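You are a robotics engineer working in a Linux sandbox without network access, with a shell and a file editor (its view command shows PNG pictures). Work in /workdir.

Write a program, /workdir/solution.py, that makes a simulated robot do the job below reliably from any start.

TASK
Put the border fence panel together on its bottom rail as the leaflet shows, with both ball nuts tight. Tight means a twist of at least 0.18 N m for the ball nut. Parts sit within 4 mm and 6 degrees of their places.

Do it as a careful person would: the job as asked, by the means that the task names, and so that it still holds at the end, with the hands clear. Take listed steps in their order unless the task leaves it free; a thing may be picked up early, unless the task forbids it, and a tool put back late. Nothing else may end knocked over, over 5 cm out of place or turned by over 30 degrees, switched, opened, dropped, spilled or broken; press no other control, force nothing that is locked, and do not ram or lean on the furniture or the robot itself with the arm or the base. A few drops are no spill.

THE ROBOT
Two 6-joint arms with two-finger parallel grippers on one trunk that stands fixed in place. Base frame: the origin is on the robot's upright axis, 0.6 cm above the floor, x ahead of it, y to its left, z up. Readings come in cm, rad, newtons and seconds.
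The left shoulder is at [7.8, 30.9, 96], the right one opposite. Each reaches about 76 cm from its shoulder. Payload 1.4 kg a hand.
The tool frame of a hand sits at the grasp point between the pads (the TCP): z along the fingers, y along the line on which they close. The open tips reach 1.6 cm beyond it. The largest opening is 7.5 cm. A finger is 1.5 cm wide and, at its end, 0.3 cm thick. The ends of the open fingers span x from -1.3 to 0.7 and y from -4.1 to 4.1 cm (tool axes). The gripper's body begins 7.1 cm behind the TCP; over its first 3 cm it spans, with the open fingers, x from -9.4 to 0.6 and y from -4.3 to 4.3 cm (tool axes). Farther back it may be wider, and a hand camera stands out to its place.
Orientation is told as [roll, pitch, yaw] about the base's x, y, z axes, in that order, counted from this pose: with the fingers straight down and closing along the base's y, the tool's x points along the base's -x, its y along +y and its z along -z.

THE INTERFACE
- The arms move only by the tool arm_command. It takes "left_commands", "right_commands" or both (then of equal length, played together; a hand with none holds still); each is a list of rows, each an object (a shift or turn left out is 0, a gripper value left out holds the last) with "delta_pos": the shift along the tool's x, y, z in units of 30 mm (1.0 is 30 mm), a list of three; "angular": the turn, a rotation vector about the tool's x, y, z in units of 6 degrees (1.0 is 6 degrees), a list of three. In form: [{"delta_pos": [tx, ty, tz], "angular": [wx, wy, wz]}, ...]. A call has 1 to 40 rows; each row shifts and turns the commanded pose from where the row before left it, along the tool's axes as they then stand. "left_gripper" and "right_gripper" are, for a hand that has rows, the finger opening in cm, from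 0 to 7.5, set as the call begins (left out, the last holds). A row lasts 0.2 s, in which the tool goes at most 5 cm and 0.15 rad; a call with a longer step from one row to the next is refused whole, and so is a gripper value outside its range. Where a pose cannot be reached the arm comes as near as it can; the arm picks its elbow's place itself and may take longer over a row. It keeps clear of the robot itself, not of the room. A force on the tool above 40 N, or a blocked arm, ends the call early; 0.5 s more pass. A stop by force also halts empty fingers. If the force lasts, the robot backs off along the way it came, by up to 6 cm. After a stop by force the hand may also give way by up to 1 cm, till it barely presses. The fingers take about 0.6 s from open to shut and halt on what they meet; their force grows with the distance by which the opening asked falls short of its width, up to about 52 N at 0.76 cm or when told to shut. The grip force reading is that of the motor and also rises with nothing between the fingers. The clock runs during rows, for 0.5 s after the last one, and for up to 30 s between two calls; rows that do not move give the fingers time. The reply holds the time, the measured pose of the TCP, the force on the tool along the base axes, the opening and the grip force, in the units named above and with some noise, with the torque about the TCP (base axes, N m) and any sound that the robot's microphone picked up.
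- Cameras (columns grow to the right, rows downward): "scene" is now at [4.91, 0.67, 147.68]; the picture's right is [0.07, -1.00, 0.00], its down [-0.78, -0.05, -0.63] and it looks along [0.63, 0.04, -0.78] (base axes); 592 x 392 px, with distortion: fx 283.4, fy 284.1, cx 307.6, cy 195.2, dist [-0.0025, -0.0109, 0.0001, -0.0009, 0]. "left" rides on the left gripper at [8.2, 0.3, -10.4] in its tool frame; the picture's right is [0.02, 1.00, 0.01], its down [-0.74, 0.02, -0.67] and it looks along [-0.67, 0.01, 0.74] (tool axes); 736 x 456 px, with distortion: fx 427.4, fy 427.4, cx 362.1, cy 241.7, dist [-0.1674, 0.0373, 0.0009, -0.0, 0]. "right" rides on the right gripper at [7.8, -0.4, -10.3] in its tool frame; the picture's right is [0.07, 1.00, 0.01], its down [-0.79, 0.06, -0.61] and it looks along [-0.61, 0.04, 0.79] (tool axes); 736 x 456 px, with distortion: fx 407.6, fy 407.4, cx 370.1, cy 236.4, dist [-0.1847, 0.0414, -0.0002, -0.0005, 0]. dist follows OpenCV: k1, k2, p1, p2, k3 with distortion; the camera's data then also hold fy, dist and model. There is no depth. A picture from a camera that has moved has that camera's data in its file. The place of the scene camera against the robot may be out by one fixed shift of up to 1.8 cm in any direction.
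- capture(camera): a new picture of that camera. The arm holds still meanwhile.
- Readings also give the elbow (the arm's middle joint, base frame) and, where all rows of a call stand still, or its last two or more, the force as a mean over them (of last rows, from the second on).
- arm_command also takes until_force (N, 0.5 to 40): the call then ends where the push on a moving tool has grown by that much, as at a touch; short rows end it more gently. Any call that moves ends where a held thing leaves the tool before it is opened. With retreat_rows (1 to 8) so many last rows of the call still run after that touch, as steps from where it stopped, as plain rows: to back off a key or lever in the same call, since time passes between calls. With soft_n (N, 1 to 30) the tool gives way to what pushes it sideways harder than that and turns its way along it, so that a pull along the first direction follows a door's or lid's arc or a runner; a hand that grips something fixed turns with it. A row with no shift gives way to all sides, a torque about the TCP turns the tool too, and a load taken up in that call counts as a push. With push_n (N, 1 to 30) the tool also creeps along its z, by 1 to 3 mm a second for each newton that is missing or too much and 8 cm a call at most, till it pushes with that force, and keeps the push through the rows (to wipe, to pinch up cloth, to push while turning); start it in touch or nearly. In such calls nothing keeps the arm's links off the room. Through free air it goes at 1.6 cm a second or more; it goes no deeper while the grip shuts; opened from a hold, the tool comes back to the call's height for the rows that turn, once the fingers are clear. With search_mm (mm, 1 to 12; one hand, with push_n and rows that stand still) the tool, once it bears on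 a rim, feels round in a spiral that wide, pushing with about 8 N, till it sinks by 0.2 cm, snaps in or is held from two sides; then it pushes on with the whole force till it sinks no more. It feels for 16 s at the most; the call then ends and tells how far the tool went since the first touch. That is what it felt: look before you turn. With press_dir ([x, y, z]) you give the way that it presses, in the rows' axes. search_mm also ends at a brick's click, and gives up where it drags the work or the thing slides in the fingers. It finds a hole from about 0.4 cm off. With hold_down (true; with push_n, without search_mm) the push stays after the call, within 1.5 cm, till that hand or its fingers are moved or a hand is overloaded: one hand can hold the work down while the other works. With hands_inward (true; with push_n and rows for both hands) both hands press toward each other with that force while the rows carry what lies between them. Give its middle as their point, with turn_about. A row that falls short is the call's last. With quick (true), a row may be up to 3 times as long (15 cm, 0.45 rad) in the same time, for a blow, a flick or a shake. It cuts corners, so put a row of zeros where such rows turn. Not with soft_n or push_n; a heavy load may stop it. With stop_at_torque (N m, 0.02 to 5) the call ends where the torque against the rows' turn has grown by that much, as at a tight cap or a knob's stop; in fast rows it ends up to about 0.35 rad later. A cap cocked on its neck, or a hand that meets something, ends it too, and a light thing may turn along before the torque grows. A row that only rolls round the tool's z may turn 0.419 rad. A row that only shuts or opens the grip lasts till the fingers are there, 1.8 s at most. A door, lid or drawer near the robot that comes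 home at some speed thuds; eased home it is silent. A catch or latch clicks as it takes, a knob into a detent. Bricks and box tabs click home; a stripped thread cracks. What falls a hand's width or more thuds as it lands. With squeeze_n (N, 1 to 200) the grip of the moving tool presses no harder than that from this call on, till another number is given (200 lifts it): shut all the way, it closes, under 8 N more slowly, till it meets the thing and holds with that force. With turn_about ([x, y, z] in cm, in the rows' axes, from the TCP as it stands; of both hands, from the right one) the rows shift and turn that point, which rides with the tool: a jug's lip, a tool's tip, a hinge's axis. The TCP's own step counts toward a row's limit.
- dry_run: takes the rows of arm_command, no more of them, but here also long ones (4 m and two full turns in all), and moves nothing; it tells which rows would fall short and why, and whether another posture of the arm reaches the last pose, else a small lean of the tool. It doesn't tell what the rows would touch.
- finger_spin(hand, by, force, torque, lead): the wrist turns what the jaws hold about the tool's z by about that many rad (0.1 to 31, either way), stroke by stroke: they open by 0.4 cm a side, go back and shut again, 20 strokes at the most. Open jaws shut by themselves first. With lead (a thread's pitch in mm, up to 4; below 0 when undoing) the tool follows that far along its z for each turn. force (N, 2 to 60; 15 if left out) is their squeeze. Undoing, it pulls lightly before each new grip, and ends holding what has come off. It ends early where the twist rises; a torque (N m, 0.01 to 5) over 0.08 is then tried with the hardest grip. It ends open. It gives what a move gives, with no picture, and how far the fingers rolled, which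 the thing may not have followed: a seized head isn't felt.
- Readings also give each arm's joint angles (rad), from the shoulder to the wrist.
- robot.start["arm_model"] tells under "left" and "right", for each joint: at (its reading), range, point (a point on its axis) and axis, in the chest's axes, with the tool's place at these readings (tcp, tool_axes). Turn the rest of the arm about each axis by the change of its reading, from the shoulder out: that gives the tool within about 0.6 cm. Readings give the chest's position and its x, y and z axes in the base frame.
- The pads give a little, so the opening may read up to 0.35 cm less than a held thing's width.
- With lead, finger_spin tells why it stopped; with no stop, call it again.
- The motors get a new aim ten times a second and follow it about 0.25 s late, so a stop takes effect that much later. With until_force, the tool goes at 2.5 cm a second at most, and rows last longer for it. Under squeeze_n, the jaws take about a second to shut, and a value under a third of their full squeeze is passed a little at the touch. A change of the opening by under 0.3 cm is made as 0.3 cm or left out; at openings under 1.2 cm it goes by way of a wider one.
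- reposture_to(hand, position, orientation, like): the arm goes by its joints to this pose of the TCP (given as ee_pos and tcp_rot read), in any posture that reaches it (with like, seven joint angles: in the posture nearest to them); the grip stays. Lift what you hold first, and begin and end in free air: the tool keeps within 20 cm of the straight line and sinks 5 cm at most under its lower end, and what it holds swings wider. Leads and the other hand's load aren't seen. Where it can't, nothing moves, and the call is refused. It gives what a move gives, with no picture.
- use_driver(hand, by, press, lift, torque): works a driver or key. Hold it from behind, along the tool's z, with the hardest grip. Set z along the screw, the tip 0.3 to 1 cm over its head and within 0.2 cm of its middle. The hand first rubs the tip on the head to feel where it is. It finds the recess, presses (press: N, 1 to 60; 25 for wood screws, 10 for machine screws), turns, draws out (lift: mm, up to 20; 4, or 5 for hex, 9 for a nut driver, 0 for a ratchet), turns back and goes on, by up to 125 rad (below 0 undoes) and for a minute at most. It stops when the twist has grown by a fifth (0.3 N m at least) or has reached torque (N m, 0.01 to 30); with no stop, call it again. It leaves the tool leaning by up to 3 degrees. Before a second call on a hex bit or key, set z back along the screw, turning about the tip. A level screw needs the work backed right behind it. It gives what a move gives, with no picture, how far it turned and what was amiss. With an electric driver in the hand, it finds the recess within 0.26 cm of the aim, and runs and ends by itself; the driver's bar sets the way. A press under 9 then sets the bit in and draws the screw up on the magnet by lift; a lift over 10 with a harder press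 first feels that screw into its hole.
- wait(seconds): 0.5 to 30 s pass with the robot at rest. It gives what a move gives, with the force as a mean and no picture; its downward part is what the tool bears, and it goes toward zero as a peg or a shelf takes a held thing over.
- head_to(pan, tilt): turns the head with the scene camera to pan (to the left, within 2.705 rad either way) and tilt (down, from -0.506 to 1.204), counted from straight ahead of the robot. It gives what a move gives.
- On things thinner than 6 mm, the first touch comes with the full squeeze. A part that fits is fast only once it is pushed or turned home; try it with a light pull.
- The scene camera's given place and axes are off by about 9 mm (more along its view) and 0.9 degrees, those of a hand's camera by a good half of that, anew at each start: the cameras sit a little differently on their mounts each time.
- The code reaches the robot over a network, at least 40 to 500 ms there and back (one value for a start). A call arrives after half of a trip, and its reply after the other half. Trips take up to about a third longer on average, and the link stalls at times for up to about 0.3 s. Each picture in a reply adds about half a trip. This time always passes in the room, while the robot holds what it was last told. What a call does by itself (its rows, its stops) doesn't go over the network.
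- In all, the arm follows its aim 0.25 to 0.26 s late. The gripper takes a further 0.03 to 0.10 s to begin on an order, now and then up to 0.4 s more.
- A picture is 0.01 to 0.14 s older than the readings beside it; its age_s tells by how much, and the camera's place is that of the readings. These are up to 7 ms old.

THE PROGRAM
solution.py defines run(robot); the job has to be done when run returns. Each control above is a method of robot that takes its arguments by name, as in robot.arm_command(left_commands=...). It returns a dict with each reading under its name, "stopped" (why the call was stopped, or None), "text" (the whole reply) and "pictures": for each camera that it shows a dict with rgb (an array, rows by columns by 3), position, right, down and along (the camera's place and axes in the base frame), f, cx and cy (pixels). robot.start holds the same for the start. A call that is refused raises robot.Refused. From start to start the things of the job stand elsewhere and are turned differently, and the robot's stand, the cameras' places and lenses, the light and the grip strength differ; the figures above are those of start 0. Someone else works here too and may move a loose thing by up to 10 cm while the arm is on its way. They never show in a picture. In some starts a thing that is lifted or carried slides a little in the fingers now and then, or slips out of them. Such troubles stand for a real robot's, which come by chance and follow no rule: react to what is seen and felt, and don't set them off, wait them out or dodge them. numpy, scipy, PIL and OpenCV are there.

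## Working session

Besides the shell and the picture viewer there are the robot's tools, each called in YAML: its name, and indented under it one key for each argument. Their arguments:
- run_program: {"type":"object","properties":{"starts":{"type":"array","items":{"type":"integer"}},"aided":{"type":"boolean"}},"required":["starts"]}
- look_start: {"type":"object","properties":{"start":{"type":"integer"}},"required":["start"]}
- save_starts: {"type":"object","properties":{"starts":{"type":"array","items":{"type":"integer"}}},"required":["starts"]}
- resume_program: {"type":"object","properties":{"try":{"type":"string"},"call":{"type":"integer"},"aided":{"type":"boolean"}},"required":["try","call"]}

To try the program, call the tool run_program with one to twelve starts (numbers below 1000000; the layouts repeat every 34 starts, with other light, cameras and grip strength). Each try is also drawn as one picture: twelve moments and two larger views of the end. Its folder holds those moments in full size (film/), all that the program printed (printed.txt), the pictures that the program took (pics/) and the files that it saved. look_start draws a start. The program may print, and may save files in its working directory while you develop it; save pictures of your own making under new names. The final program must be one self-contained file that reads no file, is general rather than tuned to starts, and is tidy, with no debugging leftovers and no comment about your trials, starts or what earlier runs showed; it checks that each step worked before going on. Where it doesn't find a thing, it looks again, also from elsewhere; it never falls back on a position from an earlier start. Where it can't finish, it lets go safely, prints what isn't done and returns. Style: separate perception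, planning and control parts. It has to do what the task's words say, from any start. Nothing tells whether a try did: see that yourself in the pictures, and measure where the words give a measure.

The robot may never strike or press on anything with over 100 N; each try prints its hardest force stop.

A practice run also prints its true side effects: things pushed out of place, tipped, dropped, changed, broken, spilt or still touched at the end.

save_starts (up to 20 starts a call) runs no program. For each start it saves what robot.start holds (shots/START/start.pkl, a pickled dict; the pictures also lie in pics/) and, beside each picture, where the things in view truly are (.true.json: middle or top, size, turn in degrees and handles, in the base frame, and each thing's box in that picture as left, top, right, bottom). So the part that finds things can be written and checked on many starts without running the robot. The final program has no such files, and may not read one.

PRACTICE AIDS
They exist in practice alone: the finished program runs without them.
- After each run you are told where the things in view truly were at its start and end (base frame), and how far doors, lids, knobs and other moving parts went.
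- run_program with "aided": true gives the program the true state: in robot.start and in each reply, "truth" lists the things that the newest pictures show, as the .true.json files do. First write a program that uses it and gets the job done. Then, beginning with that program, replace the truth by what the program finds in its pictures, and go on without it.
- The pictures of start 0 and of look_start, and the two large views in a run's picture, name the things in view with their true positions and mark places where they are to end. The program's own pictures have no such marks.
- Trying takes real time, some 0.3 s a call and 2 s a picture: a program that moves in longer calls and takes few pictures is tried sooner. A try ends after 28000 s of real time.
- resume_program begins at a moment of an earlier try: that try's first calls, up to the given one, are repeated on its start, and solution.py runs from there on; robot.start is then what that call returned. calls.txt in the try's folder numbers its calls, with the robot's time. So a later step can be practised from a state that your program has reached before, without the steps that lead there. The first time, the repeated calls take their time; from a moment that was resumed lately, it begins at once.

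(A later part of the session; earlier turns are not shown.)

View /workdir/tmp/a.png

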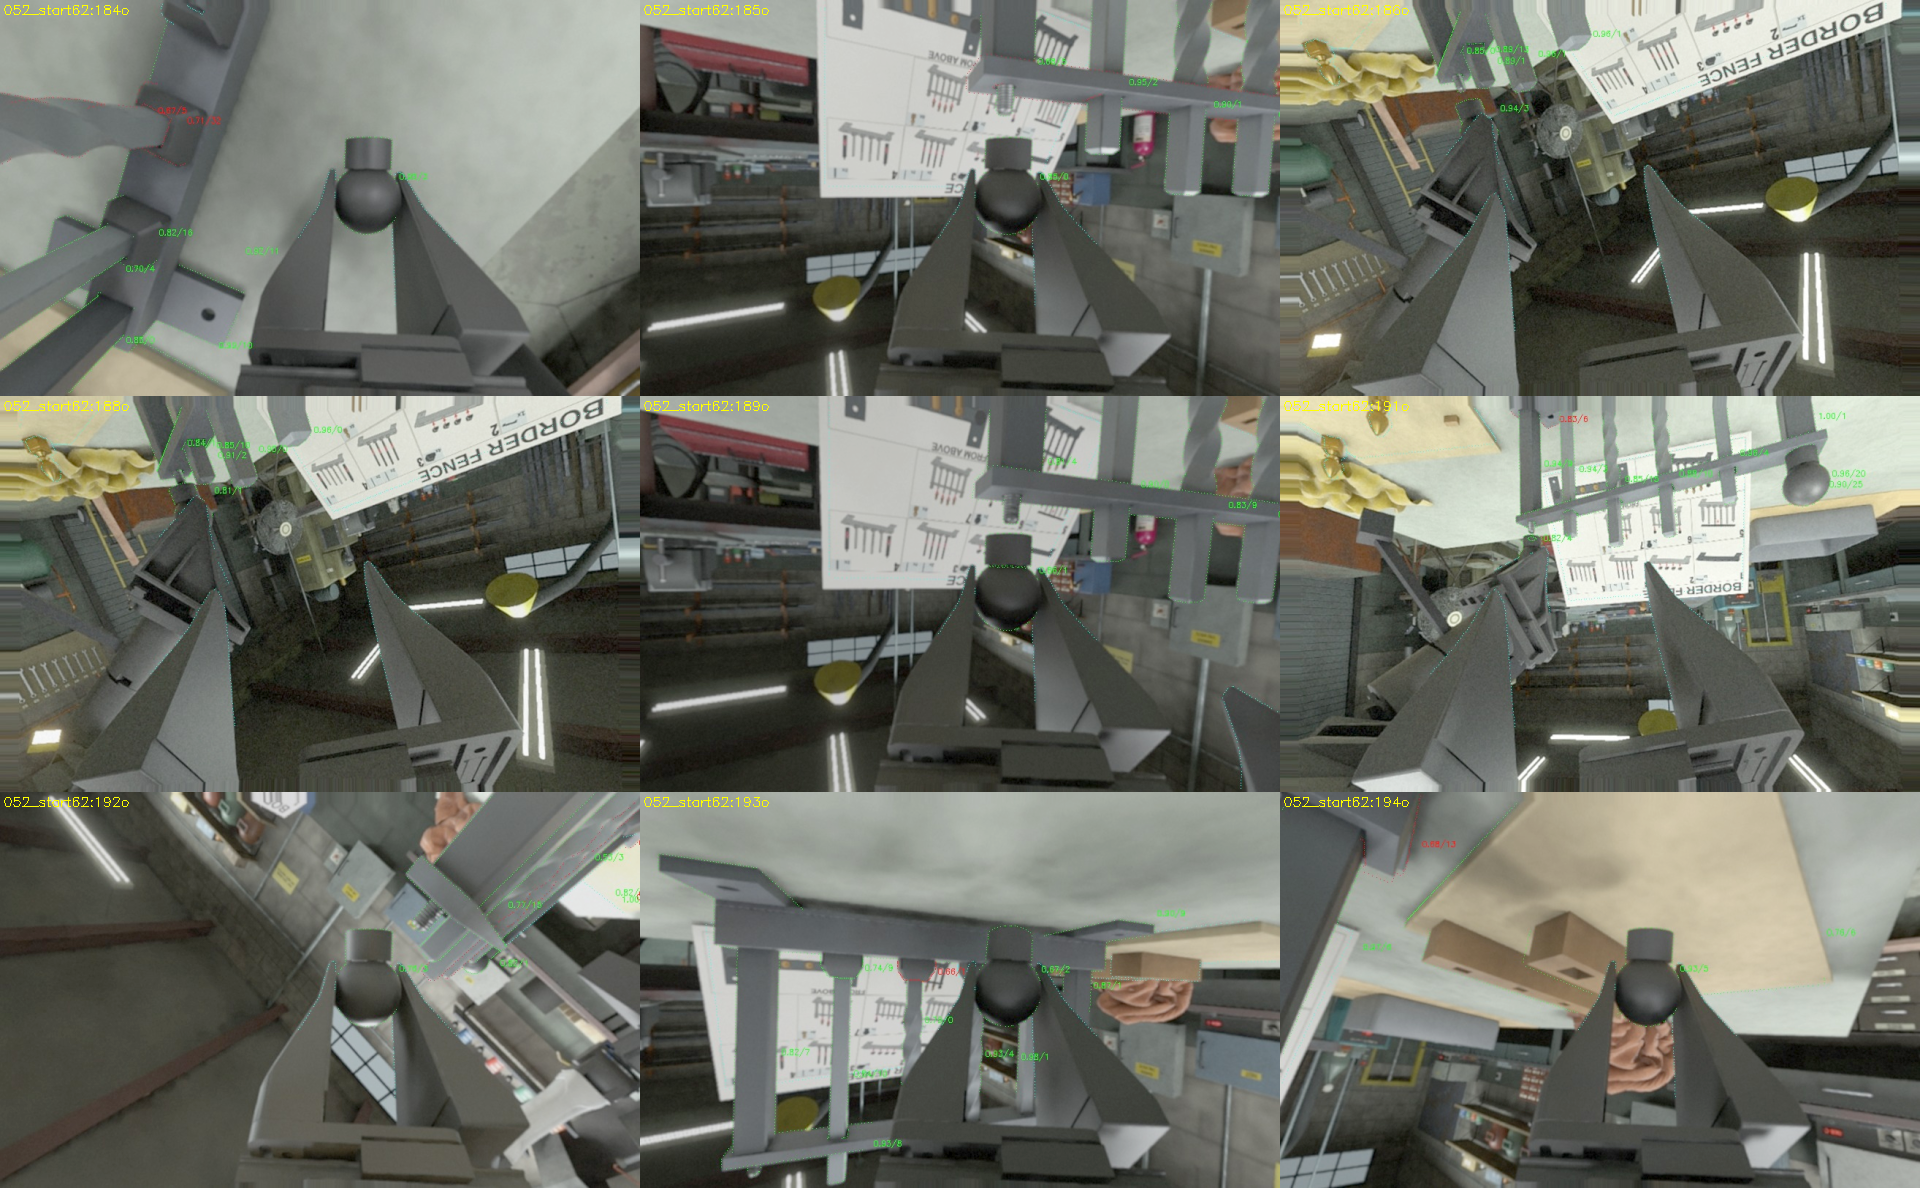

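```bash
cd /workdir/dev; cat src/20_outline.py; cat src/65_eyes.py
```

```text
# =============================================================================
# Perception: fitting an outline to a picture
# =============================================================================

EDGE_NOISE = 0.6
OUTLINE_BIAS = 0.25
EDGE_DIRECTIONS = 12


class Picture:
    """A camera picture with its lens distortion taken out."""
    _maps, shows_rail = {}, False

    def __init__(self, shot):
        rows, columns = shot["rgb"].shape[:2]
        border = np.array((70, 30) if abs(shot["dist"][0]) > 0.05 else (0, 0))
        self.focal = shot["f"]
        axes = Rotation.from_matrix(np.array([shot["right"], shot["down"], shot["along"]]).T).as_matrix()
        self.told_pose = pose(axes, shot["position"])
        self.centre = border + (shot["cx"], shot["cy"])
        key = (shot["f"], shot["cx"], shot["cy"])
        if key not in self._maps:
            lens = np.array([[shot["f"], 0, shot["cx"]], [0, shot["fy"], shot["cy"]], [0, 0, 1]])
            ideal = np.array([[self.focal, 0, self.centre[0]], [0, self.focal, self.centre[1]], [0, 0, 1]])
            size = (int(columns + 2 * border[0]), int(rows + 2 * border[1]))
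            u, v = cv2.initUndistortRectifyMap(lens, np.array(shot["dist"], float), None, ideal, size, cv2.CV_32FC1)
            self._maps[key] = u, v, (u > 3) & (u < columns - 4) & (v > 3) & (v < rows - 4)
        u, v, self.valid = self._maps[key]
        self.rgb = cv2.remap(np.asarray(shot["rgb"], np.float32), u, v, cv2.INTER_CUBIC,
                             borderMode=cv2.BORDER_REPLICATE).clip(0, 255)

    def project(self, points):
        return self.focal * points[..., :2] / np.maximum(points[..., 2:], 0.5) + self.centre

    def shows(self, points):
        column, row = np.round(self.project(points)).astype(int).T
        rows, columns = self.valid.shape
        inside = (points[:, 2] > 2) & (row > 2) & (row < rows - 3) & (column > 2) & (column < columns - 3)
        return inside & self.valid[row * inside, column * inside]

    def sample(self, pixels, image=None):
        return cv2.remap(self.rgb if image is None else image, pixels.astype(np.float32), None,
                         cv2.INTER_LINEAR, borderMode=cv2.BORDER_REPLICATE)

    def edge_maps(self, low, high):
        """For a window, how clearly an edge of each direction runs through each pixel."""
        patch = cv2.GaussianBlur(self.rgb[low[1]:high[1], low[0]:high[0]], (0, 0), 1.1)
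        dx, dy = cv2.Sobel(patch, -1, 1, 0) / 8, cv2.Sobel(patch, -1, 0, 1) / 8
        xx, yy, xy = (dx * dx).mean(axis=2), (dy * dy).mean(axis=2), (dx * dy).mean(axis=2)
        strength = np.sqrt(xx + yy)
        ridge = strength / (cv2.dilate(strength, np.ones((3, 3))) + 1e-3)
        strength = ridge ** 2 * np.maximum(strength - 0.5, 0) / (strength + 1.5)
        doubled = np.arctan2(2 * xy, xx - yy)
        angles = np.arange(EDGE_DIRECTIONS, dtype=np.float32) * np.float32(2 * np.pi / EDGE_DIRECTIONS)
        return strength * np.maximum(np.cos(doubled - angles[:, None, None]), 0) ** 2

    def find_edges(self, pixels, normals, reach):
        """Distance along each normal to the likeliest edge, and whether there is one."""
        steps = np.arange(-reach - 1.5, reach + 1.6, 0.5)
        line = pixels[:, None] + normals[:, None] * steps[:, None]
        tangents = normals[:, None, ::-1] * (-1, 1)
        profile = sum(self.sample(line + offset * tangents) for offset in (-1.5, -0.5, 0.5, 1.5)) / 4
        light = (profile / 100) ** 2.2
        slope = light[:, 4:] + light[:, 3:-1] - light[:, 1:-3] - light[:, :-4]
        size = norm(slope)
        contrast = norm(profile[:, 5:-1] - profile[:, 1:-5]) / np.sqrt(3)
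        peak = (size[:, 1:-1] >= size[:, 2:]) & (size[:, 1:-1] > size[:, :-2]) & (contrast > 2.5)
        steps = steps[3:-3]
        darker_inside = np.where(slope[:, 1:-1].sum(axis=2) > 0, 1, 0.7)
        merit = peak * darker_inside * contrast / (contrast + 12) * np.exp(-0.5 * (steps / reach) ** 2)
        best, each = merit.argmax(axis=1), np.arange(len(pixels))
        before, at, after = (size[each, best + k] for k in range(3))
        distance = steps[best] + 0.25 * (before - after) / np.minimum(before - 2 * at + after, -1e-9)
        found = peak[each, best]
        return np.where(found, distance, 0), found * np.clip((contrast[each, best] - 2) / 4, 0, 1)


def slab_crossings(origin, points, slabs, margin=0.0):
    """Where the rays from origin to the points enter and leave each solid; 1 is at the point."""
    speed = ((points - origin) @ SLAB_NORMALS.T)[:, None]
    speed = np.where(np.abs(speed) < 1e-9, 1e-9, speed)
    start = SLAB_NORMALS @ origin
    one, other = (slabs[:, 0] - margin - start) / speed, (slabs[:, 1] + margin - start) / speed
    return np.minimum(one, other).max(axis=2), np.maximum(one, other).min(axis=2)


def emphasis(normals):
    """Weights for outline points by which the few at the ends of a slender thing count for more."""
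    leverage = (normals @ np.linalg.inv(normals.T @ normals + np.eye(2)) * normals).sum(axis=1)
    weights = 1 / len(normals) + 0.3 * leverage
    return weights / weights.sum()


class Screen:
    """What may stand between a camera and the thing it looks at, in the camera's axes."""

    def __init__(self, solids=(), spheres=None):
        self.solids = [(inverse(frame), slabs, margin) for frame, slabs, margin in solids]
        self.spheres = np.zeros((0, 4)) if spheres is None else spheres

    def hides(self, points):
        hidden = np.zeros(len(points), bool)
        for to_local, slabs, margin in self.solids:
            enter, leave = slab_crossings(to_local[:3, 3], apply(to_local, points), slabs, margin)
            hidden |= ((enter < leave) & (enter < 1) & (leave > 0)).any(axis=1)
        centres, radii = self.spheres[:, :3], self.spheres[:, 3]
        along = np.clip(points @ centres.T / (norm(points) ** 2)[:, None], 0, 1)
        return hidden | (norm(along[..., None] * points[:, None] - centres) < radii).any(axis=1)


@dataclass
class Fit:
    """A fitted outline: evidence on [twist, log size] in information form, and its quality."""
    change: np.ndarray
    information: np.ndarray
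    pull: np.ndarray
    support: float
    surprise: float
    shown: float
    length: float
    rows: np.ndarray = None
    floor: np.ndarray = None

    @property
    def merit(self):
        return self.support - 0.004 * self.surprise

    @property
    def evidence(self):
        """Among poses of one thing, this does not favour those that hide much of its outline."""
        return (self.merit - 0.5) * self.length


class OutlineFitter:
    """Finds a shape in a picture near a predicted pose, within that pose's covariance."""

    def __init__(self, picture, shape, frame, size, covariance, screen):
        self.picture, self.shape, self.frame, self.size, self.screen = picture, shape, frame, size, screen
        spread, axes = np.linalg.eigh(covariance)
        self.root = axes * np.sqrt(np.maximum(spread, 1e-14))
        self.spacing, self.shown = 4.0, 0.0

    def placed(self, change):
        return self.frame @ from_twist(change), self.size * np.exp(change[6])

    def outline(self, change):
        """Visible outline points in the shape's own axes, and their picture normals."""
        shape, (frame, size) = self.shape, self.placed(change)
        eye = inverse(frame)[:3, 3] / size
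        facing = np.einsum("eij,ej->ei", shape.normals, unit(eye - shape.ends[:, 0]))
        edges = np.flatnonzero(np.where(shape.is_rim, facing[:, 0] > 0.25, facing.prod(axis=1) < 0))
        ends = self.picture.project(apply(frame, shape.ends[edges] * size))
        lengths = np.minimum(norm(ends[:, 1] - ends[:, 0]), 900) * np.where(shape.is_rim[edges], 1.5, 1) + 1e-6
        self.spacing = np.clip(lengths.sum() / 90, 1.2, 4.0)
        marks = np.r_[0, np.cumsum(lengths)]
        stations = np.arange(self.spacing / 2, marks[-1], self.spacing)
        index = np.searchsorted(marks, stations) - 1
        edges, length = edges[index], lengths[index]
        share = 0.5 + ((stations - marks[index]) / length - 0.5) * np.where(length > 6, 1 - 3 / length, 1)
        start, run = shape.ends[edges, 0], shape.ends[edges, 1] - shape.ends[edges, 0]
        points = start + share[:, None] * run
        rim = shape.is_rim[edges]
        outward = np.where(rim[:, None], shape.normals[edges, 1], shape.normals[edges].sum(axis=1))
        plane = unit(np.cross(run, start - eye))
        plane *= np.sign((plane * outward).sum(axis=1))[:, None]
        beside = points + plane * (1.5 * norm(points - eye) / self.picture.focal)[:, None]
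        enter, leave = slab_crossings(eye, beside, shape.slabs)
        crossed = (enter < leave) & (np.arange(len(shape.slabs)) != shape.owner[edges, None])
        keep = ~(crossed & ((enter < 1) | ~(rim[:, None] | shape.is_motley))).any(axis=1)
        seen = apply(frame, points * size)
        whole = keep.sum()
        keep &= self.picture.shows(seen)
        keep[keep] = ~self.screen.hides(seen[keep])
        self.shown = keep.sum() / max(whole, 1)
        return points[keep], unit((plane[keep] @ frame[:3, :3].T)[:, :2])

    def flow(self, change, points):
        """Pixels of the points, and how they move with the whitened unknowns."""
        frame, size = self.placed(change)
        points = points * size
        seen = apply(frame, points)
        lens = np.zeros((len(points), 2, 3))
        lens[:, 0, 0] = lens[:, 1, 1] = 1
        lens[:, :, 2] = -seen[:, :2] / seen[:, 2:]
        slide = (lens * (self.picture.focal / seen[:, 2, None, None])) @ frame[:3, :3]
        rates = np.concatenate([slide, np.cross(points[:, None], slide), slide @ points[..., None]], axis=2)
        return self.picture.project(seen), rates @ self.root

    def coarse_guesses(self, points, normals):
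        """Random search over the covariance, on edge maps that get sharper each round."""
        some = np.searchsorted(np.cumsum(emphasis(normals)), np.linspace(0.005, 0.995, min(90, len(points))))
        normals = normals[some]
        pixels, rates = self.flow(np.zeros(7), points[some])
        _, spread, ways = np.linalg.svd(np.einsum("ni,nik->nk", normals, rates), full_matrices=False)
        spread /= np.sqrt(len(some))
        if spread[0] < 0.8:
            return [np.zeros(7)]
        margin = 4 * norm(rates).max() + 8
        limit = np.array(self.picture.valid.shape[::-1])
        low = np.clip(pixels.min(axis=0) - margin, 0, limit - 8).astype(int)
        high = np.clip(pixels.max(axis=0) + margin, low + 8, limit).astype(int)
        maps = np.pad(self.picture.edge_maps(low, high), ((0, 0), (1, 1), (1, 1)))
        direction = np.round(np.arctan2(normals[:, 1], normals[:, 0]) / np.pi * EDGE_DIRECTIONS).astype(int)
        flat_rates = rates.reshape(-1, 7).T.astype(np.float32)

        def cells(blur):
            return np.prod(np.maximum(1, 3.5 * spread / (blur + 0.7)))

        blur = next((b for b in (0, 1, 2, 3, 4, 6) if cells(b) < 5000), 8)
        random = np.random.default_rng(0)
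        guesses = random.normal(0, 1.3, (int(np.clip(4 * cells(blur), 200, 30000)), 7)) * (spread > 0.3 * blur + 0.2)
        while True:
            wide = np.array([cv2.dilate(m, np.ones((2 * blur + 1,) * 2)) for m in maps])
            moved = ((guesses @ ways).astype(np.float32) @ flat_rates).reshape(len(guesses), -1, 2)
            spots = (moved + (pixels - low + 1.5).astype(np.float32)).astype(np.int32)
            merit = wide[direction % EDGE_DIRECTIONS, spots[..., 1].clip(0, wide.shape[1] - 1),
                         spots[..., 0].clip(0, wide.shape[2] - 1)].mean(axis=1) - 0.003 * norm(guesses) ** 2
            guesses = guesses[np.argsort(-merit)[:100]]
            if blur == 0:
                break
            stir = np.minimum(0.5 * (blur + 0.5) / (spread + 1e-9), 0.7) * (spread > 0.2)
            guesses = np.r_[guesses, np.repeat(guesses, 25, axis=0) + random.normal(0, 1, (2500, 7)) * stir]
            blur //= 2
        distinct = []
        for guess in guesses:
            if all(norm((guess - other) * spread) > 2.5 for other in distinct):
                distinct.append(guess)
        return [guess @ ways for guess in distinct[:3]]

    def refine(self, whitened):
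        """Robust Gauss-Newton steps on the distances between outline and picture edges."""
        unknowns = np.r_[whitened, 0]
        for step, reach in enumerate((4, 3, 2.5, 2, 2)):
            change = self.root @ unknowns[:7]
            if step in (0, 2):
                points, normals = self.outline(change)
                if len(points) < 12:
                    return None
            pixels, rates = self.flow(change, points)
            rates = np.c_[np.einsum("ni,nik->nk", normals, rates), np.full(len(points), OUTLINE_BIAS)]
            distance, trust = self.picture.find_edges(pixels, normals, reach)
            target = distance + rates @ unknowns
            for _ in range(4):
                miss = target - rates @ unknowns
                weight = trust / (1 + (miss / (0.4 * reach)) ** 2) ** 2 * self.spacing / (4 * EDGE_NOISE ** 2)
                information, pull = (rates.T * weight) @ rates, (rates.T * weight) @ target
                unknowns = np.linalg.solve(information + np.eye(8), pull)
        support = emphasis(normals) @ (trust * np.exp(-0.5 * ((target - rates @ unknowns) / 0.7) ** 4))
        via_bias = information[:7, 7] / (information[7, 7] + 1)
        information, pull = information[:7, :7] - np.outer(via_bias, information[7, :7]), pull[:7] - via_bias * pull[7]
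        unroot = np.linalg.inv(self.root)
        return Fit(self.root @ unknowns[:7], unroot.T @ information @ unroot, unroot.T @ pull,
                   support, unknowns @ unknowns, self.shown, len(points) * self.spacing)

    def promise(self):
        """The information on the twist that a picture from here would give."""
        points, normals = self.outline(np.zeros(7))
        if len(points) < 25:
            return np.zeros((6, 6))
        rates = np.einsum("ni,nik->nk", normals, self.flow(np.zeros(7), points)[1]) @ np.linalg.inv(self.root)
        rates = (rates - rates.mean(axis=0))[:, :6]
        return rates.T @ rates * self.spacing / (8 * EDGE_NOISE ** 2)

    def fit(self):
        """The best fit, or None where too little of the shape is in view."""
        points, normals = self.outline(np.zeros(7))
        if len(points) < 20:
            return None
        fits = [self.refine(guess) for guess in self.coarse_guesses(points, normals)]
        return max(filter(None, fits), key=lambda fit: fit.merit, default=None)


# A nut's ball fits fairly well wherever its neck points.
LEAST_MERITS = {NUT: 0.64, BOTTOM_RAIL: 0.62}


class Eyes:
    """Takes pictures and brings what they show into the world."""

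    def __init__(self, robot, world, driver):
        self.robot, self.world, self.driver = robot, world, driver
        self.puzzled_arm = None

    def capture(self, name):
        return Picture(self.robot.capture(camera=name)["pictures"][name])

    def picture_by(self, arm):
        """A picture by a hand at rest, with the panel's place brought up to date."""
        self.driver.rest(arm)
        picture = self.capture(arm.name)
        if not self.world.follow_panel(picture, arm.camera) and self.follow_fixtures(self.capture("scene")):
            self.world.follow_panel(picture, arm.camera)
        return picture

    def glance(self, arm, *things):
        """Measures these things with a hand's camera, and heeds nothing else."""
        picture = self.picture_by(arm)
        for thing in things:
            self.world.measure(picture, arm.camera, thing, 0.62)

    def look(self, arm, *wanted):
        """Measures the wanted things, and the near ones, with a hand's camera.

        Tells for each whether it was seen, or None if it was out of view.
        """
        world, picture, fits, seen = self.world, self.picture_by(arm), {}, {}
        near = [part for part in world.parts if norm(part.centre - arm.camera.pose[:3, 3]) < CLOSE_VIEW
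                and part.certainty and part.kind not in (LEAFLET, BOARD)]
        for thing in dict.fromkeys([world.rail, *wanted, *near]):
            least = LEAST_MERITS.get(thing.kind, 0.5) if thing in wanted else 0.68
            fit = world.measure(picture, arm.camera, thing, least, thing in wanted)
            if thing in world.of_kind(BOTTOM_RAIL, RACK) and fit and fit.merit < 0.6 and fit.shown > 0.3:
                if self.follow_fixtures(self.capture("scene")):
                    fit = world.measure(picture, arm.camera, thing, least)
                if thing is world.rail and fit and fit.merit < 0.45:
                    self.puzzled_arm = arm
                    raise Setback("the bottom rail is not to be seen where it was")
            fits[thing], seen[thing] = fit, fit and bool(fit.merit >= least)
            if seen[thing] and thing.is_held and thing.kind in BARS:
                self.follow_slide(picture, arm.camera, thing)
        doubtful = []
        for part in near:
            fit = fits[part]
            if fit and part.kind in LOOSE_KINDS and not part.is_held and fit.shown > 0.55:
                if fit.merit > 0.68:
                    part.note_sighting(arm.camera)
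                elif part.certainty == SEEN:
                    part.certainty, seen[part] = SUSPECT, False
                elif not seen[part] and part in wanted and part.kind is NUT and part.is_loose:
                    part.certainty, world.clue = SUSPECT, part.centre
                    part.setbacks += 1
                elif not seen[part] and not part.is_locked:
                    doubtful.append(part)
        if doubtful or world.unsure or world.missing(*LOOSE_KINDS):
            finder = Finder(world, picture, arm.camera, [part for part in world.unsure if not seen.get(part)])
            finder.trace_boards(0.8)
            self.drop_gone(finder, doubtful)
            finder.find_parts()
        return seen

    def follow_slide(self, picture, camera, bar):
        """A bar that has slid down in the fingers still fits along its sides; only its foot tells."""
        slide = self.world.slide_of(picture, camera, bar)
        if slide > 0.45:
            bar.correct([0, 0, -slide, 0, 0, 0])
            bar.loosen([0.1, 0.1, 0.4, 0.005, 0.005, 0.02])
            self.world.measure(picture, camera, bar)

    def drop_gone(self, finder, doubtful):
        for part in doubtful:
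            if finder.is_gone(part):
                self.world.lose(part)

    def follow_fixtures(self, scene):
        """Tells whether someone has moved the bottom rail or a board, and notes where to."""
        world, moves = self.world, [0]
        for fixture in world.of_kind(BOTTOM_RAIL, RACK, BOARD):
            fit, before = world.match(scene, world.head, fixture), fixture.centre
            if fit and fit.merit < (0.7 if fixture is world.rail else 0.55 * (fit.shown > 0.6)):
                riders = [part for part in world.parts if part.parent is fixture]
                Finder(world, scene, world.head, [fixture, *riders]).find_again(fixture, riders)
                moves.append(norm(fixture.centre - before))
        return max(moves) > 0.3

    def overview(self):
        """Looks over the whole bench with the head's camera, for what has been moved or is not yet found."""
        world, scene = self.world, self.capture("scene")
        if world.head is None:
            world.head = Frame(world, scene.told_pose, [1.1, 1.1, 1.3, 0.01, 0.01, 0.01])
        self.follow_fixtures(scene)
        finder = Finder(world, scene, world.head)
        finder.find_fixtures()
        if not world.missing(*FIXTURES):
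            fits = {part: world.match(scene, world.head, part) for part in world.parts if part.is_loose and part.certainty}
            self.drop_gone(finder, [part for part, fit in fits.items() if not fit or fit.merit < 0.5])
            finder.find_parts()
        return scene
```

```bash
cd /workdir/dev; grep -n "def \|^class " src/30_belief.py src/40_finder.py | cut -c1-150
```

```text
src/30_belief.py:17:def fit_floor(seen, shape):
src/30_belief.py:25:class Frame:
src/30_belief.py:28:    def __init__(self, world, local, spread, parent=None):
src/30_belief.py:33:    def pose(self):
src/30_belief.py:36:    def sensitivity(self):
src/30_belief.py:45:    def correct(self, change):
src/30_belief.py:48:    def loosen(self, spread, about=None):
src/30_belief.py:53:    def ride_on(self, parent):
src/30_belief.py:64:class Part(Frame):
src/30_belief.py:72:    def __init__(self, world, kind, place, parent):
src/30_belief.py:78:    def correct(self, change):
src/30_belief.py:82:    def note_sighting(self, camera):
src/30_belief.py:91:    def size(self):
src/30_belief.py:95:    def centre(self):
src/30_belief.py:99:    def is_held(self):
src/30_belief.py:103:    def is_loose(self):
src/30_belief.py:107:    def is_locked(self):
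src/30_belief.py:113:    def upset(self, far):
src/30_belief.py:125:    def come_to_rest(self, place):
src/30_belief.py:133:    def point(self, x=0.0, y=0.0, z=0.0):
src/30_belief.py:136:    def shape_with(self, riders):
src/30_belief.py:146:class Arm:
src/30_belief.py:154:    def __init__(self, world, name, reply, shot):
src/30_belief.py:170:    def read(self, reply):
src/30_belief.py:188:    def _renew_jitter(self, travel):
src/30_belief.py:197:    def _stretch(self, joints):
src/30_belief.py:207:    def _stand(self, joints):
src/30_belief.py:211:    def _error_terms(self, joints, effort):
src/30_belief.py:216:    def deviation(self, joints, effort=0.0):
src/30_belief.py:219:    def links(self, joints, effort=0.0):
src/30_belief.py:224:    def effort(self):
src/30_belief.py:228:    def pose(self):
src/30_belief.py:232:    def load(self):
src/30_belief.py:235:    def solve(self, tool):
src/30_belief.py:243:    def joint_room(self, joints):
src/30_belief.py:249:    def upset(self, far):
src/30_belief.py:254:    def sensitivity(self):
src/30_belief.py:261:    def correct(self, change):
src/30_belief.py:264:    def spheres(self, joints, opening, cargo=None):
src/30_belief.py:276:class KitSize:
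src/30_belief.py:279:    def __init__(self, world):
src/30_belief.py:283:    def correct(self, change):
src/30_belief.py:287:class World:
src/30_belief.py:291:    def __init__(self):
src/30_belief.py:299:    def size(self):
src/30_belief.py:303:    def bench(self):
src/30_belief.py:306:    def size_of(self, kind):
src/30_belief.py:309:    def allot(self, member, spread):
src/30_belief.py:316:    def forget(self, part):
src/30_belief.py:325:    def load(self):
src/30_belief.py:328:    def other(self, arm):
src/30_belief.py:331:    def nearest_arm(self, point):
src/30_belief.py:334:    def of_kind(self, *kinds):
src/30_belief.py:337:    def missing(self, *kinds):
src/30_belief.py:341:    def unsure(self):
src/30_belief.py:345:    def suspects(self):
src/30_belief.py:348:    def inside_boards(self, points):
src/30_belief.py:357:    def cloth_boxes(self, spared=()):
src/30_belief.py:367:    def off_chocks(self, points):
src/30_belief.py:374:    def inside_bench(self, points):
src/30_belief.py:379:    def support(self, points):
src/30_belief.py:383:    def on_rail(self, x, z):
src/30_belief.py:386:    def is_on_panel(self, point):
src/30_belief.py:390:    def absorb(self, rows, information, pull):
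src/30_belief.py:400:    def constrain(self, rows, misses, spreads):
src/30_belief.py:405:    def relative_rows(frame, reference):
src/30_belief.py:409:    def doubt(self, frame, reference, point):
src/30_belief.py:414:    def seize(self, arm, part):
src/30_belief.py:420:    def clamp(self, arm, part):
src/30_belief.py:440:    def lose(self, part):
src/30_belief.py:447:    def screen(self, eye, owner, ignore=()):
src/30_belief.py:463:    def in_view(self, lens, eye, owner, points, ignore=()):
src/30_belief.py:467:    def has_close_view(self, arm, point, ignore=()):
src/30_belief.py:471:    def share_in_view(self, lens, eye, owner, part, ignore=()):
src/30_belief.py:478:    def match(self, picture, camera, thing, riders=()):
src/30_belief.py:492:    def accept(self, fit):
src/30_belief.py:496:    def has_strayed(self, part, fit):
src/30_belief.py:502:    def measure(self, picture, camera, thing, merit=0.55, upset=0.0):
src/30_belief.py:529:    def match_swung(self, picture, camera, bar, merit):
src/30_belief.py:544:    def match_neck(self, picture, camera, nut, best, merit):
src/30_belief.py:560:    def follow_panel(self, picture, camera):
src/30_belief.py:577:    def slide_of(self, picture, camera, bar):
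src/30_belief.py:589:    def tie(self, part, camera, fit):
src/40_finder.py:11:def bench_grid(world, step, low=(14, -85), high=(95, 85)):
src/40_finder.py:21:class Guess:
src/40_finder.py:30:class Finder:
src/40_finder.py:36:    def __init__(self, world, picture, camera, unknown=()):
src/40_finder.py:43:    def pixels(self, points):
src/40_finder.py:46:    def cells(self, points):
src/40_finder.py:51:    def window(self, width):
src/40_finder.py:54:    def uncovered(self, boards=False, cloths=True):
src/40_finder.py:71:    def _colours(self):
src/40_finder.py:93:    def colour_shares(self, spots, offsets, mask, least):
src/40_finder.py:104:    def edge_merits(self, kind, turned, spots, edges):
src/40_finder.py:119:    def spots_for(self, kind, step):
src/40_finder.py:132:    def guesses(self, kind, leaning, most):
src/40_finder.py:166:    def spread_at(self, kind, spot, step, turn_step, leaning):
src/40_finder.py:180:    def over_edge(self, guess):
src/40_finder.py:188:    def hunch_guesses(self, kind):
src/40_finder.py:194:    def rack_guesses(self, kind):
src/40_finder.py:199:    def all_guesses(self, kinds, fallen=False):
src/40_finder.py:211:    def share_in_view(self, part):
src/40_finder.py:214:    def share_on_material(self, part, mask=True):
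src/40_finder.py:218:    def is_gone(self, part, mask=True):
src/40_finder.py:223:    def block_flaw(self, part, fit):
src/40_finder.py:233:    def has_room(self, guess, centre, others):
src/40_finder.py:241:    def try_out(self, guess, least=np.inf):
src/40_finder.py:268:    def lacks(self, kinds):
src/40_finder.py:274:    def find(self, kinds, guesses, least):
src/40_finder.py:284:    def find_front(self):
src/40_finder.py:303:    def _trace_side(self, board, frame, side, slack, shown):
src/40_finder.py:318:    def trace_boards(self, slack):
src/40_finder.py:331:    def find_fixtures(self):
src/40_finder.py:342:    def find_again(self, fixture, riders):
src/40_finder.py:346:        def merit_at(place):
src/40_finder.py:366:    def find_cloths(self):
src/40_finder.py:373:    def find_parts(self):
```

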